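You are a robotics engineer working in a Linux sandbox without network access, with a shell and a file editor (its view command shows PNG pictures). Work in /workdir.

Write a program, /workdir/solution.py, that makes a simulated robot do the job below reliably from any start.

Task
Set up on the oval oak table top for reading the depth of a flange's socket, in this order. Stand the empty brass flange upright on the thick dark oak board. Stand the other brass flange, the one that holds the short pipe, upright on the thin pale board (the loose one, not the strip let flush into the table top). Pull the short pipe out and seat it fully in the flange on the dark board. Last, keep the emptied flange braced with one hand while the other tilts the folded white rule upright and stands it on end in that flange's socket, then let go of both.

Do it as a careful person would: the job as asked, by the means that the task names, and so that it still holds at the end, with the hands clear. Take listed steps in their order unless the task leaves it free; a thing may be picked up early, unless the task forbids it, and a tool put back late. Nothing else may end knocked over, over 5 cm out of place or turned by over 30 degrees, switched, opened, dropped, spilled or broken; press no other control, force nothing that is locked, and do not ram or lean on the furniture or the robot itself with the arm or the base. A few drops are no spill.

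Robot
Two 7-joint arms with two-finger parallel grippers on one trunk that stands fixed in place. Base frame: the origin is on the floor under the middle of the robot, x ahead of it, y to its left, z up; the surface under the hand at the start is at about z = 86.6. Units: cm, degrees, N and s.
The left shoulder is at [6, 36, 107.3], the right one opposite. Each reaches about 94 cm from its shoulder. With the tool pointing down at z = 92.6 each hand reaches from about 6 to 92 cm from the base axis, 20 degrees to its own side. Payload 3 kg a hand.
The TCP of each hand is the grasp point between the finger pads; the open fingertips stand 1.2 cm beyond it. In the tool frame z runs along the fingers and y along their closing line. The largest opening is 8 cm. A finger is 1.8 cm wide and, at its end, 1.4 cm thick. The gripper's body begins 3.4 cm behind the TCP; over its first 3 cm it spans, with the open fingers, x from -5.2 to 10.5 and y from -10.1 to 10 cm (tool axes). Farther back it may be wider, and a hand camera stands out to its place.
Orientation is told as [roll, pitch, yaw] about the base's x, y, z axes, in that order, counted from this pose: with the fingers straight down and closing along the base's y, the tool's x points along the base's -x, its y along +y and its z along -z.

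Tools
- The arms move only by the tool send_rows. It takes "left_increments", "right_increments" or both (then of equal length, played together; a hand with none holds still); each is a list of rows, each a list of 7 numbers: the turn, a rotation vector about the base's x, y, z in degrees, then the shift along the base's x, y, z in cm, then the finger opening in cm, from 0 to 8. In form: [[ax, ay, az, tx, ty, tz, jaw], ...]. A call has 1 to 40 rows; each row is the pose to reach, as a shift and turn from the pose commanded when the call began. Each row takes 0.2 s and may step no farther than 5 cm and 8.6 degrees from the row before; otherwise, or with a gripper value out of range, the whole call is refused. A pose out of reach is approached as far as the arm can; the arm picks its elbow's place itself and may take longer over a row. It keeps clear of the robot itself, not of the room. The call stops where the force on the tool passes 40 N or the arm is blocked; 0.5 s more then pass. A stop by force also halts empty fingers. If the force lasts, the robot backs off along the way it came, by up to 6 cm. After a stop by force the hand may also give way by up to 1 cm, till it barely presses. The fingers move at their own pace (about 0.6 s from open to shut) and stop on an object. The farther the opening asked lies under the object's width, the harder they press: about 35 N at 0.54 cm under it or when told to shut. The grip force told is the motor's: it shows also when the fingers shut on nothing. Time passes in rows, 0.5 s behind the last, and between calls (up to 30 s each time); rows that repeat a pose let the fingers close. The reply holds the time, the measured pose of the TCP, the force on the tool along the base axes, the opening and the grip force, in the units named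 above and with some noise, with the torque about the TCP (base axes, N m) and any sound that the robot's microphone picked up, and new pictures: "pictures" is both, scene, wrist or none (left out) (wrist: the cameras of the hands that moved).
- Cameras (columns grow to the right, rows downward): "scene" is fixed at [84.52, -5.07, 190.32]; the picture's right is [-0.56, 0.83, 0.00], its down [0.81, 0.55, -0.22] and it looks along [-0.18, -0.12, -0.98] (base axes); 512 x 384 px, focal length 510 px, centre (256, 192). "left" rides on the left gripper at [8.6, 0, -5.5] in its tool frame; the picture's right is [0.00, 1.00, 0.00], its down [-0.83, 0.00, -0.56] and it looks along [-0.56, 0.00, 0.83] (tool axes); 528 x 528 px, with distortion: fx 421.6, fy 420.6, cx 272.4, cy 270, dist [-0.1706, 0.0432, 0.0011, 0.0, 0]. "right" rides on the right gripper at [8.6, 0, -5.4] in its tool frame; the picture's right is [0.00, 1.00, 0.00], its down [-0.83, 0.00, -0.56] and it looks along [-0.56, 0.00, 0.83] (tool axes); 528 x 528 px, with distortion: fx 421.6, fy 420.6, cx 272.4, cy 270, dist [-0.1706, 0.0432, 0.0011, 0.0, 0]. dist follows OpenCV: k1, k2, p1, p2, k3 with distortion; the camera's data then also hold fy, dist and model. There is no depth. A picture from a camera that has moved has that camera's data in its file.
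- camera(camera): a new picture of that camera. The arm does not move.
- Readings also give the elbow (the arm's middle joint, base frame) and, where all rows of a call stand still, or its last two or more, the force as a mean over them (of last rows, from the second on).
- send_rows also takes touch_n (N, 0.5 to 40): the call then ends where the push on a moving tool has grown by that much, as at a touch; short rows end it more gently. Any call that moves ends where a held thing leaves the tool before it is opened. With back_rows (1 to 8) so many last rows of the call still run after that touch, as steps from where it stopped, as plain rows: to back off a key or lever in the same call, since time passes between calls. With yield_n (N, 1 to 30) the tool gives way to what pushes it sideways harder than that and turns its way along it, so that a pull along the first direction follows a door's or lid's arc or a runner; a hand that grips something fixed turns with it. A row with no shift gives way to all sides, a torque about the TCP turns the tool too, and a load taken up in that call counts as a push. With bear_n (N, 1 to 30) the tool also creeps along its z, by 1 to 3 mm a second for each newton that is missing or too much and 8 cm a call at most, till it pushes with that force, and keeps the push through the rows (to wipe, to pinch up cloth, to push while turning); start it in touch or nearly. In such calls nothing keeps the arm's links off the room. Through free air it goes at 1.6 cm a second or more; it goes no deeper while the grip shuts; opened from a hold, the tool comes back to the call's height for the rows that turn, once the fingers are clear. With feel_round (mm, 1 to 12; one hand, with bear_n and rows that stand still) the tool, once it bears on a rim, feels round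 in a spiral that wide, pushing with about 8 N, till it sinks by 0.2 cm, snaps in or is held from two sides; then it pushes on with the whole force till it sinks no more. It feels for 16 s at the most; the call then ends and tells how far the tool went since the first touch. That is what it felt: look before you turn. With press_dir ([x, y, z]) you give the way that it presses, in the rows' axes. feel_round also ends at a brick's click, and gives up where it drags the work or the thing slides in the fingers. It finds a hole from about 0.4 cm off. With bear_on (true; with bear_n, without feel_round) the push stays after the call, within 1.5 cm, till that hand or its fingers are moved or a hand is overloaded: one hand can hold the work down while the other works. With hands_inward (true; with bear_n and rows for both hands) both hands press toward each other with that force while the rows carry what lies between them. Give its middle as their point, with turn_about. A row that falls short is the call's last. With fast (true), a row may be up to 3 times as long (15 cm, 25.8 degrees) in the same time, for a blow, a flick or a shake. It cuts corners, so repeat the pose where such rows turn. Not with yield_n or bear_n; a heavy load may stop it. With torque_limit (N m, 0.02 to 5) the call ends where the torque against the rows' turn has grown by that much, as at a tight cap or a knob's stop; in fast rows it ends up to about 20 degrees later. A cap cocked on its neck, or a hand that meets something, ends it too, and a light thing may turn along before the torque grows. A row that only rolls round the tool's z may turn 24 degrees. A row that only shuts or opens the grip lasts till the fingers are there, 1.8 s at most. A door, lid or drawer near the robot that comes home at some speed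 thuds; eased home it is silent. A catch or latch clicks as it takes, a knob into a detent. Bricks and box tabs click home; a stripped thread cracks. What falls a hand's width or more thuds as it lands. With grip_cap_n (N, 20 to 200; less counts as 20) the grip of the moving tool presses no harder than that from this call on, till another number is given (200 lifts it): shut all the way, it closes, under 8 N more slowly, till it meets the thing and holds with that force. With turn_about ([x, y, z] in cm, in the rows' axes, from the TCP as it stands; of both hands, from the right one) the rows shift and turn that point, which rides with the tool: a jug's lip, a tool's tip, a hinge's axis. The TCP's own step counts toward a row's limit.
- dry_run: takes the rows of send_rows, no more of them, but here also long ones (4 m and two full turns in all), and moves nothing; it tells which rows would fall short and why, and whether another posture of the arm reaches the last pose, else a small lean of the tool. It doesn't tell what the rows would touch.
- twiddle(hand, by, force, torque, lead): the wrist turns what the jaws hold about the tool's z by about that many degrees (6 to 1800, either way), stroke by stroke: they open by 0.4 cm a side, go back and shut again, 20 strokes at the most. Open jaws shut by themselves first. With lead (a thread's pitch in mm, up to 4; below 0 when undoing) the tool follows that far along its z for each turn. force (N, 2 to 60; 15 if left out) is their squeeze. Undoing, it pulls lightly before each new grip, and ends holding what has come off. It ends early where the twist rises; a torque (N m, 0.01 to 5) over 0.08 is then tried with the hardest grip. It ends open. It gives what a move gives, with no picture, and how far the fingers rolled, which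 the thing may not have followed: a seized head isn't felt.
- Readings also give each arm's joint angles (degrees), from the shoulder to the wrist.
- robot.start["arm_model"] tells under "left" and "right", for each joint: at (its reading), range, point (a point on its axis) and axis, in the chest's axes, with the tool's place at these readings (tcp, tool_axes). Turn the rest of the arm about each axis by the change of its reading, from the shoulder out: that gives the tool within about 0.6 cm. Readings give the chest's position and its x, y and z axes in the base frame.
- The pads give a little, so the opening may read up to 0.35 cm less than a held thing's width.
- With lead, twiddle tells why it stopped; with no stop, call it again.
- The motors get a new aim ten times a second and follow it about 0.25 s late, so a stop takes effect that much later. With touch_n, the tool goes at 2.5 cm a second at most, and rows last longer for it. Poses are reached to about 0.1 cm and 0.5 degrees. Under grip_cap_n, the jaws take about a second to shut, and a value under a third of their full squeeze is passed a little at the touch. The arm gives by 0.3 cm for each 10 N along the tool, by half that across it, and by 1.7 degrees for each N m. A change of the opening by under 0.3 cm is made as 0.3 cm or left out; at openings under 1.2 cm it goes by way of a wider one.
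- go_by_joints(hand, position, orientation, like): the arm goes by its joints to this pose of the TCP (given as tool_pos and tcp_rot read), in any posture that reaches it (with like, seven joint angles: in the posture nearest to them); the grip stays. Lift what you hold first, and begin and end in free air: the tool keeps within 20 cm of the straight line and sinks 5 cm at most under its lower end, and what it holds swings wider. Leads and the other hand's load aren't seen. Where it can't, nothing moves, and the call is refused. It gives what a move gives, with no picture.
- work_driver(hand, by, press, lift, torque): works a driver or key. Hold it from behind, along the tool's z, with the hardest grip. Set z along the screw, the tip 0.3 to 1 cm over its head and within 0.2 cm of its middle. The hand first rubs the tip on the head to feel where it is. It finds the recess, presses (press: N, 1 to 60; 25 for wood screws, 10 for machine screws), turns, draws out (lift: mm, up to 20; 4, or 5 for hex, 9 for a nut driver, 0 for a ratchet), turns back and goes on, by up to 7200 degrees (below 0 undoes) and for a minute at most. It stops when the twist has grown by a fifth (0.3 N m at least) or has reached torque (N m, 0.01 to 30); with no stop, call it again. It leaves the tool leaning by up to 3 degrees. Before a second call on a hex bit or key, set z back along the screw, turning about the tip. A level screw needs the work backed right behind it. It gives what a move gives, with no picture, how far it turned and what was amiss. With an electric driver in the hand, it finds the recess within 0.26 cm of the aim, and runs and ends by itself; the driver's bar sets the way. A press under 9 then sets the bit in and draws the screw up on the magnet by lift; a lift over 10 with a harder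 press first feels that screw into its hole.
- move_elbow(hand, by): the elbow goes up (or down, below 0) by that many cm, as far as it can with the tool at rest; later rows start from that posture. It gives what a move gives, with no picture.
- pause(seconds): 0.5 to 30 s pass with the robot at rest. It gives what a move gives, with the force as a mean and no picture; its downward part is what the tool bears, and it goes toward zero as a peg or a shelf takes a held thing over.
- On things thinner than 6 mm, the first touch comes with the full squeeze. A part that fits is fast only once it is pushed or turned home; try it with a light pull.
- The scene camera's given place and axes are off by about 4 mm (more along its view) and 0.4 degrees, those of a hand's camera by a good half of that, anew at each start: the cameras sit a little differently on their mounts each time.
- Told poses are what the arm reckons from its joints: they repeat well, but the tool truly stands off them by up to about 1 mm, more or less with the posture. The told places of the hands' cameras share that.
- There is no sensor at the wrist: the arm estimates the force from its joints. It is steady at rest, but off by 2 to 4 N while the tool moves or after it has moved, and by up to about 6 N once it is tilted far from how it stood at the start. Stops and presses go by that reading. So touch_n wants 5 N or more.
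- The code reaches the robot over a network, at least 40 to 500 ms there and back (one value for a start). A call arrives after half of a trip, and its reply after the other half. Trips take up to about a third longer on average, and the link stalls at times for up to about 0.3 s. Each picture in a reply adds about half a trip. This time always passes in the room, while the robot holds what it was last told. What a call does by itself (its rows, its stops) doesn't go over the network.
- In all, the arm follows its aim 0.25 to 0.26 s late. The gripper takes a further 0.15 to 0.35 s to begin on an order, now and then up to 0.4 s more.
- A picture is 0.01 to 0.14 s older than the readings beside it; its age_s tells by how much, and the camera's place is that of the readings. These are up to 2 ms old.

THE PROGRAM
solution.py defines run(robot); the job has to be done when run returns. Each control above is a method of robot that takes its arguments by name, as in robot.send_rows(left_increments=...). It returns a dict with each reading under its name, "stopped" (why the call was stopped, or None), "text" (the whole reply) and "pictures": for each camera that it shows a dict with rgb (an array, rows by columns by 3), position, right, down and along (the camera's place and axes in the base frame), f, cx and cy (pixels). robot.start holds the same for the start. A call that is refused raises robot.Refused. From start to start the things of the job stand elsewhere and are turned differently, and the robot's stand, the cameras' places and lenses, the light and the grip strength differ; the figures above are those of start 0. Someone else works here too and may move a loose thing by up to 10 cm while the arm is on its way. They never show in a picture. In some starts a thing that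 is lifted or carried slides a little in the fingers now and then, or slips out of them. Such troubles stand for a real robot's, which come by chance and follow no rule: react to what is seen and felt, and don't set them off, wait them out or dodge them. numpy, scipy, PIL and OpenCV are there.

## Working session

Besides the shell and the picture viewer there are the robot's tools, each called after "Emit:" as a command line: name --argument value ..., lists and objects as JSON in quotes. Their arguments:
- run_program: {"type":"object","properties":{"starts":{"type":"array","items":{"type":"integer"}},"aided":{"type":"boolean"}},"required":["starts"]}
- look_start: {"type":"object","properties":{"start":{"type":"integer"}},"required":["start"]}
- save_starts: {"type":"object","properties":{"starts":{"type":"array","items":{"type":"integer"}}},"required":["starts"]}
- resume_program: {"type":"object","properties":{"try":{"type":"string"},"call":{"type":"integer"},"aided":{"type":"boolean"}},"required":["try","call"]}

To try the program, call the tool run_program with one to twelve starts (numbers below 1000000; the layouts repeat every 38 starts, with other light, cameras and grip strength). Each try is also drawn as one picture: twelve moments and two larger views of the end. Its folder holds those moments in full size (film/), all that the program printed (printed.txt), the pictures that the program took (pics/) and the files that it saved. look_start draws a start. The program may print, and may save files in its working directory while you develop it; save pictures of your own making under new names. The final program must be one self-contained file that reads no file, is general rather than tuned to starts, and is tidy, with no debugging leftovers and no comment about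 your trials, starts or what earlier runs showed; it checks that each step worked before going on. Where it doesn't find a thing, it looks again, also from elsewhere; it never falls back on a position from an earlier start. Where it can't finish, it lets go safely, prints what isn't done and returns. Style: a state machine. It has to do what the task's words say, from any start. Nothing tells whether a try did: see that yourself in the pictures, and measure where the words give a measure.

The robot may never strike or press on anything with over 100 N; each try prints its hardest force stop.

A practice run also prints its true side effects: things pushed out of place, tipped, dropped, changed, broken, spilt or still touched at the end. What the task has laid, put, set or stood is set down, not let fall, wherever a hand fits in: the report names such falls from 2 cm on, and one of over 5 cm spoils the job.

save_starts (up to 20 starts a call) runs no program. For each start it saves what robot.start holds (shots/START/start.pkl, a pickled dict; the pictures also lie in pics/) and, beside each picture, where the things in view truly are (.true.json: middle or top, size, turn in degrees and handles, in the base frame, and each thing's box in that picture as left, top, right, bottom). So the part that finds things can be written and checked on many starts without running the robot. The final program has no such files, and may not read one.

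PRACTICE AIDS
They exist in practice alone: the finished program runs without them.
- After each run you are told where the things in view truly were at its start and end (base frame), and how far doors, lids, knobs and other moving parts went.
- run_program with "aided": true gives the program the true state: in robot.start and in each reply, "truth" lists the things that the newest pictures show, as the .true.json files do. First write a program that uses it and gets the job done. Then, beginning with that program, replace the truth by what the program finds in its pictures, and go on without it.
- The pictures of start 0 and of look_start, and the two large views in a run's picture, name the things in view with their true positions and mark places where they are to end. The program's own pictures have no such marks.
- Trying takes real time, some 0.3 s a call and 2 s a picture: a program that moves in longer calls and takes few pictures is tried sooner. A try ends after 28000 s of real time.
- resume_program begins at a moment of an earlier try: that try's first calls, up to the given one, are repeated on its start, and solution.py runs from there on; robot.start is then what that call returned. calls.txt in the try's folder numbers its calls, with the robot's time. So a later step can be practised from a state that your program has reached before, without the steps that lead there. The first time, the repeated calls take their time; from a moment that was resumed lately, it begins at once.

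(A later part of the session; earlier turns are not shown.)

```bash
cd /workdir && sed -n 230,444p dev/p6_job.py; cat dev/tail_dev.py
```

```text
    def check_grip(self):
        if not self.body.holds(self.hand, self.grips.width):
            raise Trouble(f"the {self.name} has slipped")

    def move_load(self, keys, **options):
        self.body.go(self.hand, [key @ inverse(self.load[self.name]) for key in keys], **options)
        self.check_grip()

    def sink(self, depth):
        """Lower the hand till it touches, by this much at most; returns whether it touched."""
        goal = shifted(self.body.tool(self.hand), -depth * Z)
        return bool(self.body.follow(self.hand, [goal], step=0.4, touch_n=7))

    def height_over(self, T):
        return place(self.load_poses()[self.name])[2] - place(T)[2]

    def lower_to(self, T, feel):
        """Lower the load till it stands at T; with `feel`, search for the socket if it meets the rim."""
        touched = self.sink(self.height_over(T) + 2.5)
        self.check_grip()
        if feel and touched and self.height_over(T) > 1.5:
            self.body.stand_still([self.hand], 2, bear_n=9, feel_round=3, press_dir=[0, 0, -1])
            self.check_grip()
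            if self.height_over(T) < SOCKET_DEPTH - 0.6:
                touched = self.sink(max(self.height_over(T), 0) + 2.5)
        return touched

    def drop_load(self):
        self.eyes.left_hand(self.load_poses())
        self.load, self.trail = {}, []

    # ---- states

    def survey(self):
        """Find all things, with the arms out of the way."""
        for lookout in self.lookouts:
            for side in SIDES:
                self.travel(side, lookout[side])
            self.look(*SIDES, everywhere=True)
            if self.sees(*HALF):
                break
        else:
            return "finish"
        if self.inland is None:
            self.inland = np.linspace(*[foot_of(name, self.world[name]) for name in FLANGES], 7)
        return "choose"

    def choose(self):
        """Take the first step that is not done, and plan it for either hand."""
        open_steps = self.open_steps()
        if not open_steps or self.tries[open_steps[0]] >= TRIES_PER_STEP:
            return "finish"
        self.name, self.base = open_steps[0]
        self.tries[open_steps[0]] += 1
        self.planned, self.setbacks, self.braced = dict(self.world), 0, False
        if self.name == RULE:
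            self.grips = rule_grips(flat=abs(self.world[RULE][2, 1]) > 0.7)
        else:
            self.grips = pipe_grips() if self.name == PIPE else flange_grips(bool(self.riders()))
        for self.hand in ("right", "left"):
            self.plan, self.brace_plan, fetch = self.plan_step()
            if self.plan and self.brace_plan and not fetch:
                self.travel(self.hand, self.lookouts[0][self.hand])
                return "brace"
            if self.plan:
                self.travel(other_side(self.hand), self.lookouts[0][other_side(self.hand)])
                return "approach"
        T = self.world[self.name]
        level = tilt_of(T) < 3 if self.name in FLANGES else abs(tilt_of(T) - 90) < 25
        if level and floor_under(self.name, T) == TABLE_Z:
            self.grips = touches(self.name, T)
            for self.hand in ("right", "left"):
                self.plan = self.plan_pull()
                if self.plan:
                    return "draw_near"
        raise Trouble(f"no way found to move the {self.name}")

    def draw_near(self):
        """Press the fingertips on a thing that cannot be taken where it is, and slide it along."""
        pull = place(self.plan.keys[-1]) - place(self.plan.keys[0])
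        self.travel(other_side(self.hand), self.lookouts[0][other_side(self.hand)])
        self.come_near(self.hand, self.plan.reach, self.grips.jaw)
        self.reach_in(self.hand, self.name, self.plan.reach)
        if not self.sink(1.5):
            raise Trouble(f"the fingertips missed the {self.name}")
        self.body.follow(self.hand, [shifted(self.body.tool(self.hand), pull)], step=0.4,
                         bear_n=18 if self.name in FLANGES else 10, press_dir=[0, 0, -1])
        self.eyes.left_hand({name: shifted(self.world[name], pull) for name in (self.name, *self.riders())})
        return "recover"

    def brace(self):
        helper = other_side(self.hand)
        self.come_near(helper, self.brace_plan, 8.0)
        self.take_hold(helper, [self.base], self.brace_plan, 2 * HUB_RADIUS)
        self.braced = True
        return "carry" if self.load else "approach"

    def approach(self):
        self.come_near(self.hand, self.plan.reach, self.grips.jaw)
        if self.changes():
            raise Trouble(f"the {self.changes()[0]} is not where it was")
        return "grasp"

    def grasp(self):
        self.take_hold(self.hand, [self.name, *self.riders()], self.plan.reach, self.grips.width)
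        tool = self.body.tool(self.hand)
        self.load = {name: inverse(tool) @ self.world[name] for name in (self.name, *self.riders())}
        self.trail = [self.world[self.name]]
        return "lift"

    def lift(self):
        keys, grip = self.plan.keys, self.load[self.name]
        self.trail.append(shifted(self.trail[0], place(keys[1]) - place(keys[0])))
        self.move_load(self.trail[-1:], step=1.0)
        self.look(self.hand)
        if self.name in FLANGES and length(place(inverse(self.load[self.name])) - place(inverse(grip))) > 1.4:
            return "put_back"
        return "reroute" if self.changes() else "carry"

    def reroute(self):
        self.setbacks += 1
        self.plan = self.sees(self.base) and not self.fetching and self.plan_from_here(self.goal())
        self.planned = dict(self.world)
        return "carry" if self.plan and self.setbacks < 6 else "put_back"

    def carry(self):
        """Follow the route; the rule goes only as far as it stays flat till its flange is braced."""
        if self.braced and not self.body.holds(other_side(self.hand), 2 * HUB_RADIUS):
            raise Trouble(f"the {self.base} is no longer braced")
        keys = list(self.plan.keys[2:4] if self.fetching else self.plan.keys[2:-1])
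        self.plan.keys = self.plan.keys[len(keys):]
        self.trail += keys
        self.move_load(keys, step=2.0, angle_step=5.0)
        self.look(*SIDES)
        return "reroute" if self.changes() else "brace" if self.fetching else "set_down"

    def set_down(self):
        """Line the load up over its place, and lower it by touch."""
        socket = self.base in FLANGES
        for attempt in range(TRIES_TO_SEAT):
            for clearance in (SOCKET_DEPTH + 1.0, SOCKET_DEPTH + 0.6) if socket else (HEADROOM,):
                goal = pose(upright(self.load_poses()[self.name]), self.goal())
                self.move_load([shifted(goal, clearance * Z)], step=1.0)
                if clearance > SOCKET_DEPTH + 0.8:
                    self.look(*SIDES if self.brace_plan else [self.hand])
                if self.changes():
                    return "reroute"
            touched = self.lower_to(goal, feel=socket and attempt > 0)
            if not touched or abs(self.height_over(goal)) > 0.6:
                self.look(*SIDES)
            if touched and self.height_over(goal) < (3.0 if self.name == RULE else 0.9):
                return "release"
            rise = max(clearance + 0.5 - self.height_over(goal), 1)
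            self.move_load([shifted(self.load_poses()[self.name], rise * Z)], step=1.0)
            self.look(*SIDES)
            if self.changes():
                return "reroute"
        return "put_back"

    def put_back(self):
        """Set the load down, to grasp it anew. The pipe is safer on the table than on a socket's rim."""
        *keys, end = self.way_to_table() if self.name == PIPE else self.way_back()
        self.move_load(keys, step=2.0, angle_step=5.0, touch_n=18)
        self.lower_to(end, feel=False)
        return "release"

    def release(self):
        self.drop_load()
        self.let_go(self.hand, self.grips.jaw)
        self.look(self.hand)
        self.rise(self.hand)
        helper = other_side(self.hand)
        if self.brace_plan:
            self.let_go(helper, 8.0)
            self.rise(helper)
        return "choose" if self.sees(*HALF) and self.name in FLANGES else "survey"

    def recover(self):
        """Go on with what is still held well; otherwise free both hands without dropping anything."""
        self.body.call("pause", seconds=1.5)
        if self.load and self.body.holds(self.hand, self.grips.width) and self.setbacks < 8:
            self.look(*SIDES)
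            return "put_back" if self.setbacks > 2 or len(self.trail) < 3 else "reroute"
        for side in (self.hand, other_side(self.hand)):
            if self.body.holds(side):
                if side == self.hand and self.load:
                    self.sink(place(self.body.tool(side))[2] - TABLE_Z - 1.4)
                self.body.set_jaw(side, min(8.0, self.body.width(side) + 1.6))
            if side == self.hand:
                self.drop_load()
            tool = self.body.tool(side)
            if place(tool)[2] < PERCH_Z - 1:
                self.body.follow(side, way_out(shifted(tool, 1.5 * Z))[:2], step=1.0)
                self.rise(side)
            self.body.set_jaw(side, 8.0)
        self.brace_plan = None
        return "survey"

    def finish(self):
        for side in SIDES:
            self.travel(side, self.lookouts[0][side])
        return "report"

    def report(self):
        open_steps = self.open_steps()
        for name, base in open_steps:
            print(f"Not done: the {name} is not seen standing {'in' if base in FLANGES else 'on'} the {base}.")
        if not open_steps:
            print("All four steps are done.")
        return "end"


def run(robot):
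    Job(robot).run()


# ---- development harness
import pickle, time, resource
NAMES={SPARE:'spare flange',HOLDER:'pipe flange',PIPE:'short pipe',DARK:'dark oak sample',PALE:'thin test board',RULE:'folding rule'}
INJECT=@INJECT@
OPTIONS=dict(@OPTIONS@)
def run(robot):
    job=Job(robot); body=job.body; f=open('trace.txt','w'); log=[]; S={'state':None,'T':{},'prev':{},'t':time.process_time()}
    def P(*a): print(*a,file=f); f.flush()
    for st in 'survey choose draw_near brace approach grasp lift reroute carry set_down put_back release recover finish'.split():
        def wrap(st=st,old=getattr(job,st)):
            S['state']=st; P('==',st,job.name,job.hand,'cpu %.0f'%time.process_time())
            try: return old()
            except Trouble as e: P('!! TROUBLE',e); raise
        setattr(job,st,wrap)
    oldcall=body.call
    rng=np.random.default_rng(int(1e4*sum(robot.start['right_joint angles'])%1e6)); INJS=[(n,rng.uniform(a,b)) for n,a,b in INJECT]
    def injecting(control,**a):
        """drop the load once it has come so far sideways"""
        key=job.hand+'_increments'; INJ=dict(INJS[::-1])
        if job.load and job.name in INJ and S['state']=='carry' and len(a.get(key,[]))>2:
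            rows=np.array(a[key]); far=np.flatnonzero(length(rows[:,3:5])>INJ[job.name])
            if len(far):
                k=max(far[0]-2,0); INJS.remove((job.name,INJ[job.name])); w=min(8,body.width(job.hand)+1.5); rows[k:,6]=w; body.jaw[job.hand]=w
                oldcall(control,**{key:rows[:k+5].tolist()})
                P('!! INJECTED slip',job.name,'foot z %.1f'%apply(job.load_poses()[job.name],SKIN[job.name])[:,2].min(),place(job.load_poses()[job.name]).round(1),'after %.1f'%length(rows[k,3:5]))
                oldcall(control,**{key:[[0,0,0,0,0,0,w]]*3})
                return 'injected slip'
        return oldcall(control,**a)
    def call(control,**a):
        st=injecting(control,**a); r=body.reading; h=a.get('hand') or (job.hand if job.hand+'_increments' in a or control=='pause' else other_side(job.hand))
        S['T']={t['name']:t for t in r.get('truth',[])}
        P('  t%.1f'%r['time'],control,h,len(a.get(h+'_increments',[])),{k:v for k,v in a.items() if k in('touch_n','feel_round','bear_n')} or '',r[h+'_tool_pos'],'F',r[h+'_wrist_force'],'w',r[h+'_width'],r[h+'_grasp_force'],st[:150] if st else '',r.get('sound',''))
        if 'feel_round' in a: P('       ',r['text'][-400:].replace('\n',' '))
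        for n,tn in NAMES.items():
            if tn in S['T']:
                t=S['T'][tn]; c=np.array(t['centre'],float)
                if n in S['prev'] and (length(c-S['prev'][n][0])>0.15 or t['tilt']!=S['prev'][n][1]):
                    P('       truth',n,t['centre'],t['yaw'],t['tilt'],t['foot_top_z'],'in hand',apply(inverse(body.tool(job.hand)),c[None])[0].round(1))
                S['prev'][n]=(c,t['tilt'])
        return st
    body.call=call
    oldlook=job.eyes.look; oldfit=job.eyes.find_again
    def again(name,*a,**k):
        t=time.process_time(); oldfit(name,*a,**k); P('       again',name,'found' if name in job.world else 'LOST','unsettled' if name in job.eyes.unsettled else '','%.1fs'%(time.process_time()-t))
    job.eyes.find_again=again
    def look(views,hand,tool,held,everywhere=False):
        e=job.eyes
        rec=dict(pics={c:dict(p,rgb=cv2.imencode('.png',p['rgb'])[1]) for c,p in body.reading['pictures'].items()},balls=views[0].balls,held=held,tool=tool,hand=hand,truth=S['T'],state=S['state'],name=job.name,
                 before=(dict(e.belief.things),dict(e.belief.mounts),e.belief.covariance.copy(),set(e.handled),set(e.unsettled)))
        oldlook(views,hand,tool,held,everywhere); rec['after']=dict(job.world); rec['mounts']=dict(e.belief.mounts); log.append(rec); pickle.dump(rec,open('look%02d.pkl'%(len(log)-1),'wb'))
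        s=''; whole=fit_outlines(list(job.world),e.belief,views)
        for n,T in job.world.items():
            fit=whole.of(n); s+=' | %s %d/%d'%({PIPE:'tube',RULE:'rule',HOLDER:'hold'}.get(n,n.split()[0]),sum(fit.matches),len(fit.matches))
            if NAMES[n] in S['T']:
                t=S['T'][NAMES[n]]; d=place(T)-t['centre']-[0,0,0.04]; s+=' e%.2f'%length(d)+(' ***' if length(d)>0.8 else '')
                if n==job.name or n==job.base in FLANGES: s+=' (%.2f %.2f %.2f tilt %.1f/%d)'%(*d,tilt_of(T),t['tilt'])
        P('     look',len(log)-1,[v.camera[0] for v in views],s)
    job.eyes.look=look
    if OPTIONS.get('inland'):
        job.inland=np.linspace(*[(*p,TABLE_Z) for p in OPTIONS['inland']],7); job.eyes.handled.update(OPTIONS.get('handled',[RULE]))
        oldcall('send_rows',right_increments=[[0]*6+[8]],left_increments=[[0]*6+[8]],pictures='both')
        for t in body.reading['truth']:
            for n,tn in NAMES.items():
                if tn==t['name'] and n not in OPTIONS.get('handled',[RULE]):
                    R=turn(Z,t['yaw']+90.*(n==DARK)) if n in BOARDS else turn(Z,float(t['yaw']))@turn(Y,90.)@turn(Z,90.*(t['tilt']>45)) if n==RULE else np.eye(3)
                    job.world[n]=pose(R,np.array(t['centre'])+[0,0,.04])
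    if OPTIONS.get('drag'):
        oldplan=job.plan_step; left=dict(OPTIONS['drag'])
        def plan_step():
            if left.get(job.name,0)>0 and (job.name in FLANGES or abs(tilt_of(job.world[job.name])-90)<25) and (job.name in job.eyes.handled or job.name in FLANGES):
                left[job.name]-=0.5; return None,None,False
            return oldplan()
        job.plan_step=plan_step
    job.run()
    print('cpu %.0f s, %.0f MB, %d looks'%(time.process_time(),resource.getrusage(0).ru_maxrss/1e3,len(log)))
```

```bash
cd /workdir && cat dev/p4b_eyes.py
```

```text
# ---------------------------------------------------------------- fitting poses to pictures

CAMERAS = ("scene", "left", "right")
SLOTS = {name: slice(6 * i, 6 * i + 6) for i, name in enumerate([*HALF, *CAMERAS])}

# Standard deviations of poses: three shifts, then three turns.
MOUNTING = {"scene": (0.4, 0.4, 0.6, 0.4, 0.4, 0.4), "left": (0.3, 0.3, 0.4, 0.3, 0.3, 0.3),
            "right": (0.3, 0.3, 0.4, 0.3, 0.3, 0.3)}
REMOUNTING = (0.12, 0.12, 0.2, 0.1, 0.1, 0.1)
ARM_ERROR = (0.08, 0.08, 0.08, 0.08, 0.08, 0.08)
ON_TABLE = 0.25       # of the height of a board
CREEP = (0.025, 0.025, 0.01, 0.02, 0.02, 0.1)
RESTING = (0.8, 0.8, 0.08, 0.15, 0.15, 5.0)
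LOOSE = (0.8, 0.8, 0.8, 5.0, 5.0, 5.0)
IN_SOCKET = {PIPE: (0.15, 0.15, 0.05, 1.2, 1.2, 1.0), RULE: (0.5, 0.5, 0.15, 4.0, 4.0, 12.0)}
PINCHED = (0.08, 1.0, 0.08, 1.0, 0.7, 1.0)
STILL_IN_FINGERS = (0.04, 0.02, 0.04, 0.2, 0.4, 0.2)
SLID_IN_FINGERS = (0.3, 0.03, 0.3, 0.4, 2.0, 0.4)


@dataclass
class Belief:
    """Poses of the things and mounting errors of the cameras, with their joint covariance."""
    things: dict
    mounts: dict
    covariance: np.ndarray

    @classmethod
    def fresh(cls, things):
        """With things at rest at about these poses, and the cameras at about their told places."""
        spread = np.concatenate([RESTING] * len(HALF) + [MOUNTING[camera] for camera in CAMERAS])
        return cls(things, dict.fromkeys(CAMERAS, np.eye(4)), np.diag(spread ** 2))

    def changed(self, change, covariance):
        small = {name: pose(rotation(change[slot][3:]), change[slot][:3]) for name, slot in SLOTS.items()}
        things = {name: pose(axes(small[name]) @ axes(T), place(T) + place(small[name]))
                  for name, T in self.things.items()}
        return Belief(things, {name: T @ small[name] for name, T in self.mounts.items()}, covariance)

    def blurred(self, name, spread):
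        """With one thing or camera less sure by this much."""
        covariance = self.covariance.copy()
        covariance[SLOTS[name], SLOTS[name]] += np.diag(np.square(spread))
        return Belief(self.things, self.mounts, covariance)

    def loosened(self, names, spread, frame):
        """With things less sure by joint shifts along and turns about a frame."""
        modes = np.zeros((len(self.covariance), 6))
        for name in names:
            lever = np.radians(np.cross(axes(frame).T, place(self.things[name]) - place(frame)).T)
            modes[SLOTS[name]] = np.block([[axes(frame), lever], [np.zeros((3, 3)), axes(frame)]]) * spread
        return Belief(self.things, self.mounts, self.covariance + modes @ modes.T)

    def assuming(self, name, T, spread, pivot):
        """With a thing put at this pose, whatever was known of it."""
        covariance = self.covariance.copy()
        covariance[SLOTS[name]], covariance[:, SLOTS[name]] = 0, 0
        belief = Belief({**self.things, name: T}, self.mounts, covariance)
        return belief.blurred(name, CREEP).loosened([name], spread, pose(p=pivot))

    def carrying(self, poses):
        """With things moved to these poses, and what is known of them turned along."""
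        turned = np.eye(len(self.covariance))
        for name, T in poses.items():
            turned[SLOTS[name], SLOTS[name]] = np.kron(np.eye(2), axes(T) @ axes(self.things[name]).T)
        return Belief({**self.things, **poses}, self.mounts, turned @ self.covariance @ turned.T)

    def knowing(self, name, point, direction, spread):
        """With a thing's middle known to lie level with a point along one direction."""
        row = np.zeros(len(self.covariance))
        row[SLOTS[name]][:3] = direction
        gain = self.covariance @ row / (row @ self.covariance @ row + spread ** 2)
        miss = (point - place(self.things[name])) @ direction
        return self.changed(gain * miss, self.covariance - np.outer(gain, row @ self.covariance))

    def pinching(self, names, tool):
        """With the first of these things pushed to the middle between the fingers, and the rest along."""
        return self.loosened(names, PINCHED, tool).knowing(names[0], place(tool), tool[:3, 1], 0.05)

    def remounted(self, camera, shift):
        """With a camera shifted along its own axes, and its mounting in doubt again."""
        mounts = {**self.mounts, camera: self.mounts[camera] @ pose(p=shift)}
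        return Belief(self.things, mounts, self.covariance).blurred(camera, REMOUNTING)

    @property
    def possible(self):
        """The flanges look alike, so a fit may put both at the same place."""
        places = [place(self.things[name]) for name in FLANGES if name in self.things]
        return len(places) < 2 or length(places[0] - places[1]) > 2 * HUB_RADIUS

    def without(self, *names):
        things = {name: T for name, T in self.things.items() if name not in names}
        return Belief(things, self.mounts, self.covariance)

    def swapping(self, one, other):
        names = {one: other, other: one}
        order = np.r_[tuple(SLOTS[names.get(name, name)] for name in SLOTS)]
        things = {names.get(name, name): T for name, T in self.things.items()}
        return Belief(things, self.mounts, self.covariance[np.ix_(order, order)])


@dataclass
class Fit:
    """A belief, and for each stretch of outline in view its thing and whether it lies on an edge."""
    belief: Belief
    names: tuple = ()
    matches: tuple = ()

    def of(self, name):
        matches = [match for owner, match in zip(self.names, self.matches) if owner == name]
        return Fit(self.belief, (name,) * len(matches), tuple(matches))

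    def surplus(self, share):
        return sum(self.matches) - share * len(self.matches)

    @property
    def merit(self):
        """Evidence for the poses if above zero, against them if below."""
        return self.surplus(0.45)

    @property
    def sure(self):
        return self.surplus(0.56) > 1.5

    @property
    def beyond_doubt(self):
        return self.surplus(0.76) > 2.5


def edge_peaks(offsets, strengths):
    """Where each profile has edges, how strong and clear they are, and how wide its steps are."""
    before, at, after = strengths[:, :-2], strengths[:, 1:-1], strengths[:, 2:]
    step = offsets[:, 1:2] - offsets[:, :1]
    between = np.clip((after - before) / np.maximum(2 * (2 * at - before - after), 1e-6), -1, 1)
    at = at * ((at >= before) & (at > after))
    clear = at ** 2 / (at ** 2 + 0.03 ** 2 + (2 * np.quantile(strengths, 0.3, 1, keepdims=True)) ** 2)
    return offsets[:, 1:-1] + between * step, at, clear, step


def measure_outline(name, belief, view, coarseness):
    """The edges in a picture near a thing's outline, and how that outline moves with the belief."""
    T = belief.things[name]
    view.pose = view.told @ belief.mounts[view.camera]
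    profiles = view.edge_profiles(name, T, belief.things.items(), coarseness, 6)
    if profiles is None:
        return None
    points, across, offsets, strengths = profiles
    J = np.zeros((len(points), len(belief.covariance)))
    J[:, SLOTS[name]] = np.c_[across, np.radians(np.cross(points - place(T), across))]
    J[:, SLOTS[view.camera]] = -np.c_[across @ axes(view.pose),
                                      np.radians(np.cross(points - view.eye, across)) @ axes(view.pose)]
    return np.full(len(J), name), J, *edge_peaks(offsets, strengths)


def fit_outlines(names, belief, views):
    """Pull the outlines of things onto the edges in the pictures, from coarse to fine."""
    information = np.linalg.inv(belief.covariance)
    change, fit = np.zeros(len(information)), Fit(belief)
    for coarseness in (0.2, 0.13, 0.08, 0.05, 0.035):
        parts = [measure_outline(name, fit.belief, view, coarseness) for name in names for view in views]
        if not any(parts):
            continue
        owners, J, misses, strength, clear, step = (np.concatenate(part) for part in zip(*filter(None, parts)))
        targets = misses + (J @ change)[:, None]
        plausible = 2.5 * np.sqrt(dot(J @ belief.covariance, J))[:, None] + 1.5 * step
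        trust, rows = clear / (1 + (targets / plausible) ** 4), np.arange(len(J))
        for width in (4, 2.5, 1.5, 1.5):
            weights = trust / (1 + (misses / (width * step)) ** 2) ** 2
            peak = np.argmax(weights * np.sqrt(strength), 1)
            weight = (weights / (2 * (step ** 2 + 0.05 ** 2)))[rows, peak]
            covariance = np.linalg.inv(information + J.T * weight @ J)
            change = covariance @ (J.T * weight @ targets[rows, peak])
            misses = targets - (J @ change)[:, None]
        matches = ((np.abs(misses) < 1.2 * step + 0.03) & (clear > 0.3)).any(1)
        fit = Fit(belief.changed(change, covariance), tuple(owners), tuple(matches))
    for view in views if PIPE in names else ():
        dark = view.pipe_mouth(fit.belief.things[PIPE], fit.belief.things.items())
        fit = Fit(fit.belief, fit.names + (PIPE,) * len(dark), fit.matches + tuple(dark))
    return fit


def best_fit(names, options, views, best=None):
    """The best fit from several beliefs, each with a handicap, and its rank."""
    for belief, handicap in options:
        fit = fit_outlines(names, belief, views)
        if best is None or (fit.merit - handicap > best[1] and fit.belief.possible):
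            best = fit, fit.merit - handicap
    return best


# ---------------------------------------------------------------- searching for a thing

# Lightness, warmth and greenness of each thing against the table top: from, to.
BRASS = (-1.3, 0.12, 0.07), (0.3, 1.6, 0.6)
TINTS = {SPARE: BRASS, HOLDER: BRASS, PIPE: BRASS,
         DARK: ((-0.9, 0.12, -0.04), (-0.18, 0.6, 0.1)),
         PALE: ((-0.3, -0.06, -0.02), (0.12, 0.12, 0.06)),
         RULE: ((-0.55, -0.35, -0.06), (0.25, -0.04, 0.05))}
CLIPPING = np.array([0.08, 0.2, 0.03])      # by so much an overexposed table top may read too low
GLINT = 3.5           # width of the highlights that hide a lying pipe's colour
RULE_COLOUR_SPREAD = (0.4, 0.09, 0.1)

WITHIN_REACH = grid(np.arange(36, 114, 0.8), np.arange(-62, 22, 0.8))
TABLE_PATCH = grid(np.arange(64, 100, 2.0), np.arange(-44, 10, 2.0), (TABLE_Z,))


def attitudes(name, fallen):
    """The way in which a thing usually rests, or the other ways in which a fall may leave it."""
    if name in BOARDS:
        table = [] if fallen else grid(np.arange(0, 180, 5), (0,), (0,))
    elif name == RULE:
        table = grid(np.arange(0, 180, 3), (90,), (90 * fallen,))
        if fallen:
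            table = [*table, *grid(np.arange(0, 360, 5), (68, 76, 84), (0, 90))]
    elif not fallen:
        table = [(0, 0, 0), *(grid(np.arange(0, 180, 6), (90,), (0,)) if name == PIPE else [])]
    else:
        step, tilts = (7.5, (58, 69, 79, 90)) if name == PIPE else (12, (8, 18, 28, 40, 115))
        table = grid(np.arange(0, 360, step), tilts, (0,))
    return [turn(Z, heading) @ turn(Y, tilt) @ turn(Z, roll) for heading, tilt, roll in table]


def resting_poses(name, R, places, things, floor):
    """Poses of a thing in one attitude over many places, let down onto the floor or a board."""
    points = SKIN[name] @ R.T
    heights = np.full(len(places), floor - points[:, 2].min())
    for board in BOARDS:
        if board in things and name not in BOARDS:
            T = things[board]
            near = length(places - place(T)[:2]) < length(HALF[board]) + length(HALF[name])
            local = (places[near, None] + points[:, :2] - place(T)[:2]) @ T[:2, :2]
            over = (np.abs(local) < HALF[board][:2] - 0.8).all(-1)
            tops = np.where(over, T[2, 3] + HALF[board][2] - points[:, 2], 0).max(-1)
            heights[near] = np.maximum(heights[near], tops)
    return pose(R, np.c_[places, heights])


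def settled(name, T, things):
    """The pose in which a thing comes to rest from about this pose, and its spread."""
    for flange in FLANGES if name in IN_SOCKET else ():
        if flange in things and in_socket(name, T, things[flange]):
            return shifted(T, (seat(name, flange, things[flange])[2, 3] - T[2, 3]) * Z), IN_SOCKET[name]
    faces = np.array([Z, -Z, X, -X, Y, -Y] if name not in STACKS else [Z, -Z]) @ axes(T).T
    top = faces[np.argmax(faces[:, 2])]
    goal = unit(top * [1, 1, 0]) if name == PIPE and top[2] < 0.7 else Z
    R = turn_between(top, goal) @ axes(T)
    return resting_poses(name, R, place(T)[None, :2], things, floor_under(name, T))[0], RESTING


def scattered(poses):
    """More poses near these, since a fit may go astray from a guess that is a little off."""
    noise = np.random.default_rng(0).normal(size=(12, 6)) * LOOSE * 0.7
    return [pose(rotation(change[3:]) @ axes(T), place(T) + change[:3]) for T in poses for change in noise]


class Search:
    """Scores very many poses of one thing by its colour and by the edges round it."""

    def __init__(self, name, belief, views):
        self.name, self.things, self.maps = name, belief.things, []
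        for view in views:
            view.pose = view.told @ belief.mounts[view.camera]
            cover = view.cover([thing for thing in self.things.items() if thing[0] not in BOARDS])
            pixels, shown = self.visible(view, cover, TABLE_PATCH)
            if shown.sum() < 60:
                continue
            table = view.sample(pixels[shown], 1.5)
            table = np.median(table[table[:, 0] >= np.median(table[:, 0])], 0)
            slack = CLIPPING * min(1, 2.5 * view.clipped[tuple(pixels[shown].T[::-1])].mean())
            pixel = np.median(view.pixel_size(TABLE_PATCH[shown]))
            colours = cv2.GaussianBlur(view.colours, (0, 0), 0.3 / pixel) - table
            tinted = [((colours > low) & (colours < high + slack)).all(-1)
                      for low, high in (TINTS[name], TINTS[PALE])]
            if name == PIPE:
                disc = cv2.getStructuringElement(cv2.MORPH_ELLIPSE, (round(GLINT / pixel) | 1,) * 2)
                tinted[0] = cv2.morphologyEx(tinted[0].astype(np.uint8), cv2.MORPH_CLOSE, disc) > 0
            self.maps.append((view, cover, colours, tinted))

    @staticmethod
    def visible(view, cover, points):
        pixels, inside = view.project(points)
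        pixels = np.rint(pixels).astype(int)
        cells = pixels // COARSE
        return pixels, inside & ~cover[cells[..., 1], cells[..., 0]]

    def share_of_tint(self, points, table=False, doubt=0.5):
        """How many of each set of points show the thing's colour, or that of the table top."""
        right, count = 0, 0
        for view, cover, _, tinted in self.maps:
            pixels, shown = self.visible(view, cover, points)
            right = right + (shown & tinted[table][pixels[..., 1], pixels[..., 0]]).sum(-1)
            count = count + shown.sum(-1)
        return right / (count + doubt)

    def edge_score(self, R, places):
        """How strong the edges are along the outline that the thing has from above."""
        points, across, facing = OUTLINES[self.name].seen_from(100 * Z, pose(R), 0.2)
        points, across = places[:, None] + points[facing.all(1)].mean(1), across[facing.all(1)].mean(1)
        total, count = 0, 0
        for view, cover, colours, _ in self.maps:
            pixels, shown = self.visible(view, cover, np.stack([points - 0.45 * across, points + 0.45 * across]))
            one, other = colours[pixels[..., 1], pixels[..., 0]]
            full = 0.06 if self.name == PALE else 0.2
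            total = total + (shown.all(0) * np.minimum(length(one - other) / full, 1)).sum(-1)
            count = count + shown.all(0).sum(-1)
        return total / (count + 0.4 * points.shape[-2])

    def best(self, places, floor, fallen, count):
        """The most promising poses that differ from each other."""
        if not self.maps:
            return []
        feet = np.c_[places, np.full(len(places), floor)][:, None]
        around = np.concatenate([ring(5, 0, 8), ring(12, 0, 14)])
        places = places[(self.share_of_tint(feet + grid((-1, 0, 1), (-1, 0, 1), (1, 3, 5))) > 0.1)
                        & (self.share_of_tint(feet + around, table=True) > 0.15)]
        probes = 0.6 * SKIN[self.name][::max(1, len(SKIN[self.name]) // 7)]
        poses, scores = [np.zeros((0, 4, 4))], [np.zeros(0)]
        for R in attitudes(self.name, fallen):
            T = resting_poses(self.name, R, places, self.things, floor)
            tint = self.share_of_tint(apply(T, probes))
            T, tint = T[tint > 0.45], tint[tint > 0.45]
            if self.name == PIPE and fallen:      # its highlights would pass for edges
                score = (self.share_of_tint(apply(T, 0.92 * SKIN[PIPE]), doubt=12)
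                         - 0.2 * self.share_of_tint(apply(T, 1.15 * HALF[PIPE] * [Z, -Z])))
            else:
                score = np.minimum(tint, 0.8) * self.edge_score(R, place(T))
            top = np.argsort(-score)[:200]
            for flange in set(FLANGES) & set(self.things):
                top = top[distance_to(flange, self.things[flange], apply(T[top], SKIN[self.name])).min(-1) > -1]
            poses.append(T[top])
            scores.append(score[top])
        poses, scores, chosen = np.concatenate(poses), np.concatenate(scores), []
        ends = apply(poses, HALF[self.name] * ([X, -X] if self.name in BOARDS else [Z, -Z]))
        while len(chosen) < count and scores.max(initial=0) > 0:
            i = np.argmax(scores)
            chosen.append(poses[i])
            apart = np.minimum(length(ends - ends[i]).max(1), length(ends - ends[i, ::-1]).max(1))
            scores[apart < (3.0 if self.name in BOARDS else 1.3)] = 0
        return chosen


# ---------------------------------------------------------------- keeping track of the things

class Eyes:
    """Keeps the belief up to date with new pictures, and searches for what is not where it was."""

    def __init__(self):
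        self.belief = Belief.fresh({})
        self.views = []
        self.handled = set()      # things that have been in a hand, and so may have fallen
        self.unsettled = set()    # things that have left the hand and not been seen since

    def took_hold(self, names, tool):
        self.belief = self.belief.pinching(names, tool)

    def left_hand(self, poses):
        """Take note that things have been put down, or have fallen, at about these poses."""
        self.belief.things.update(poses)
        self.handled.update(poses)
        self.unsettled.update(poses)

    def look(self, views, hand, tool, held, everywhere=False):
        """Take in new pictures; `held` are the expected poses of what the hand carries.

        Poses are kept as this hand's arm reckons them, so its errors count as a shift of the room.
        """
        self.views = views
        if not self.belief.things:
            self.align_cameras()
        standing = [name for name in self.belief.things if name not in held]
        self.belief = self.belief.carrying(held).loosened(standing, ARM_ERROR, tool)
        for name in standing:
            self.belief = self.belief.blurred(name, CREEP)
            if name in BOARDS:
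                self.belief = self.belief.knowing(name, (TABLE_Z + HALF[name][2]) * Z, Z, ON_TABLE)
        for view in views:
            share = 0.1 if view.camera == hand else 1.0
            self.belief = self.belief.blurred(view.camera, share * np.array(ARM_ERROR))
        fit = self.refine([name for name in standing if name not in self.unsettled], hand)
        if held:
            self.find_in_fingers(held, tool)
        for name in (SPARE, HOLDER, DARK, PIPE, PALE, RULE):
            if name not in held and self.in_doubt(name, fit):
                self.find_again(name, fit.of(name), everywhere)
        things = self.belief.things
        if everywhere and RULE in things and abs(things[RULE][2, 2]) < 0.1:
            self.place_rule()
        if not self.handled and {SPARE, PIPE} <= set(things) and in_socket(PIPE, things[PIPE], things[SPARE]):
            self.belief = self.belief.swapping(SPARE, HOLDER)

    def align_cameras(self):
        """Find the things that stand out, and by them the scene camera's error, which one fit may miss."""
        shifts = grid((0, -1.2, 1.2), (0, -1.2, 1.2), (0,))
        for name in (SPARE, HOLDER, DARK):
            self.find_again(name, Fit(self.belief), everywhere=True)
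            fresh = Belief.fresh(self.belief.things)
            options = [(fresh.remounted("scene", shift), 1.5 * length(shift)) for shift in shifts]
            self.belief = best_fit(list(fresh.things), options, self.views)[0].belief

    def refine(self, names, hand):
        """Fit the known things together, allowing for the hand's camera to sit otherwise than thought."""
        options = [(self.belief, 0)] + [(self.belief.remounted(hand, z * Z), 3) for z in (-0.25, 0.25)]
        fit, _ = best_fit(names, options, self.views)
        self.belief = fit.belief
        return fit

    def in_doubt(self, name, fit):
        """Whether a thing is missing, or enough of it is in view and does not fit well."""
        things = self.belief.things
        if name not in things or name in self.unsettled:
            return True
        if name in BOARDS and any(fit.of(flange).sure and stands_on(flange, things[flange], name, things[name])
                                  for flange in FLANGES):
            return False
        return not fit.of(name).sure and len(fit.of(name).matches) >= 10

    def socket_guesses(self, name):
        for flange in [flange for flange in FLANGES if flange in self.belief.things]:
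            floor = self.belief.things[flange] @ pose(p=(FLANGE_HEIGHT / 2 - SOCKET_DEPTH) * Z)
            if name == PIPE:
                yield floor @ pose(p=HALF[name] * Z), IN_SOCKET[name], 0
            elif name == RULE and name in self.handled:
                for heading, x, y in grid(range(0, 180, 30), (-12, 0, 12), (-8, 0, 8)):
                    lean = pose(turn(Z, heading) @ rotation([x, y, 0]))
                    yield floor @ lean @ pose(p=HALF[name] * Z), IN_SOCKET[name], 2

    def wedged_guesses(self):
        """Poses of the pipe if it has got stuck on its way into a socket."""
        for flange in [flange for flange in FLANGES if flange in self.belief.things]:
            for tilt, depth in ((0, 0.0), (0, 2.0), (0, 4.0), (7, 2.5), (14, 1.3), (22, 0.8), (32, 0.5)):
                for heading in range(0, 360, 30) if tilt else (0,):
                    foot = pose(turn(Z, heading) @ turn(Y, tilt), (FLANGE_HEIGHT / 2 - depth) * Z)
                    yield self.belief.things[flange] @ foot @ pose(p=HALF[PIPE] * Z), LOOSE, 5

    def guesses(self, name, last, wide, everywhere):
        """Poses to try, with their spread and a handicap, in rounds from likely to unlikely."""
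        areas, others = [WITHIN_REACH] * everywhere, self.belief.without(name)
        if last is not None:
            areas.insert(0, WITHIN_REACH[length(WITHIN_REACH - place(last)[:2]) < 14])
            yield [(*settled(name, last, others.things), 0), *[(last, LOOSE, 6)] * (name in self.handled)]
        yield self.socket_guesses(name)
        if name == PIPE and name in self.handled:
            yield self.wedged_guesses()
        for area in areas if wide else ():
            search = Search(name, others, self.views)
            doubt = 2 if everywhere or name in self.handled else 5
            for floor in (TABLE_Z, BENCH_Z) if name in self.handled and name not in FLANGES else (TABLE_Z,):
                usual = search.best(area, floor, False, 8)
                yield [(T, RESTING, doubt) for T in usual]
                if name in self.handled:
                    fallen = search.best(area, floor, True, 10)
                    yield [(T, LOOSE, 6) for T in fallen]
                    yield [(T, LOOSE, 6) for T in scattered(usual[:2] + fallen[:3])]

    def weigh(self, name, guesses, best):
        options = []
        for T, spread, handicap in guesses:
            pivot = foot_of(name, T) if spread is IN_SOCKET.get(name) else place(T)
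            options.append((self.belief.assuming(name, T, spread, pivot), handicap))
        return best_fit([name], options, self.views, best)

    def find_again(self, name, support, everywhere):
        """Weigh other poses of a thing against the support for its last one; forget it if none fits."""
        kept = Fit(self.belief, support.names, support.matches)
        best = kept, kept.merit + 2 * bool(kept.matches)
        for guesses in self.guesses(name, self.belief.things.get(name), kept.merit <= 0, everywhere):
            best = self.weigh(name, guesses, best)
            if best[0].beyond_doubt:
                break
        if best[0].sure:
            self.belief = best[0].belief
            self.unsettled.discard(name)
        elif kept.merit < -4:
            self.belief = self.belief.without(name)

    def find_in_fingers(self, held, tool):
        """Allow for a held thing to have slid or swung in the fingers."""
        motions = [(pose(p=-slide * Z), 4 + slide) for slide in (0, 0.6, 1.2, 1.8, 2.4, 3.0)]
        motions += [(tool @ pose(turn(Y, swing)) @ inverse(tool), 5) for swing in (-5, 5)]
        if RULE in held:
            motions += [(pose(p=slide * held[RULE][:3, 2]), 7) for slide in (-10, -8, -6, -4, -2, 2, 4, 6)]
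            motions += [(tool @ pose(turn(Y, swing)) @ inverse(tool), 6) for swing in (-18, -11, 11, 18)]
        options = [(self.belief.loosened(held, STILL_IN_FINGERS, tool), 0)]
        for motion, handicap in motions:
            moved = self.belief.carrying({name: motion @ self.belief.things[name] for name in held})
            options.append((moved.loosened(held, SLID_IN_FINGERS, tool), handicap))
        fit, _ = best_fit(list(held), options, self.views)
        self.belief = fit.belief if fit.merit > 1 else options[0][0]

    def rule_slide(self):
        """How far the lying rule is off along its length, told by where its colour begins and ends."""
        T, half = self.belief.things[RULE], HALF[RULE][2]
        along, slides = np.arange(-24, 24.1, 0.5), np.arange(-12, 12.1, 0.5)
        others, alike = self.belief.without(RULE, *BOARDS).things.items(), np.zeros(len(along))
        for view in self.views:
            colours, shown = view.spots(apply(T, along[:, None] * Z), others, -0.2,
                                        blur=0.3 / view.pixel_size(place(T)))
            own = colours[shown & (np.abs(along) < half)]
            if len(own) > 14:
                unlike = length((colours - np.median(own, 0)) / RULE_COLOUR_SPREAD)
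                alike += shown * np.clip(2 - 2 * unlike, -1, 1)
        scores = (np.abs(along - slides[:, None]) < half) @ alike - 0.5 * np.abs(slides) - 4 * (slides != 0)
        return slides[np.argmax(scores)]

    def place_rule(self):
        """Try places close to the lying rule's, since its long edges and its marks fit in several."""
        T = self.belief.things[RULE] @ pose(p=self.rule_slide() * Z)
        level, _ = settled(RULE, T, self.belief.things)
        offsets = grid((0, -1.2, 1.2), (0, -0.45, 0.45)) @ [T[:3, 2], np.cross(Z, T[:3, 2])]
        fit, _ = self.weigh(RULE, [(shifted(start, offset), RESTING, handicap + length(offset))
                                   for start, handicap in ((level, 0), (T, 12)) for offset in offsets], None)
        if fit.sure:
            self.belief = fit.belief

    def zero_end(self):
        """The direction of the end at which the lying rule's scale begins, told by its dark band of marks."""
        T, lighter = self.belief.things[RULE], 0.0
        up = np.sign(T[2, 0])
        spots = grid((HALF[RULE][0] * up,), (0.62 * up,), np.linspace(-9, 9, 12))
        points = apply(T, np.stack([spots, spots * [1, -1, 1]]))
        for view in self.views:
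            (one, other), shown = view.spots(points, self.belief.things.items(), 0.3)
            lighter += (one - other)[shown.all(0), 0].sum()
        return -np.sign(lighter) * T[:3, 2]
```

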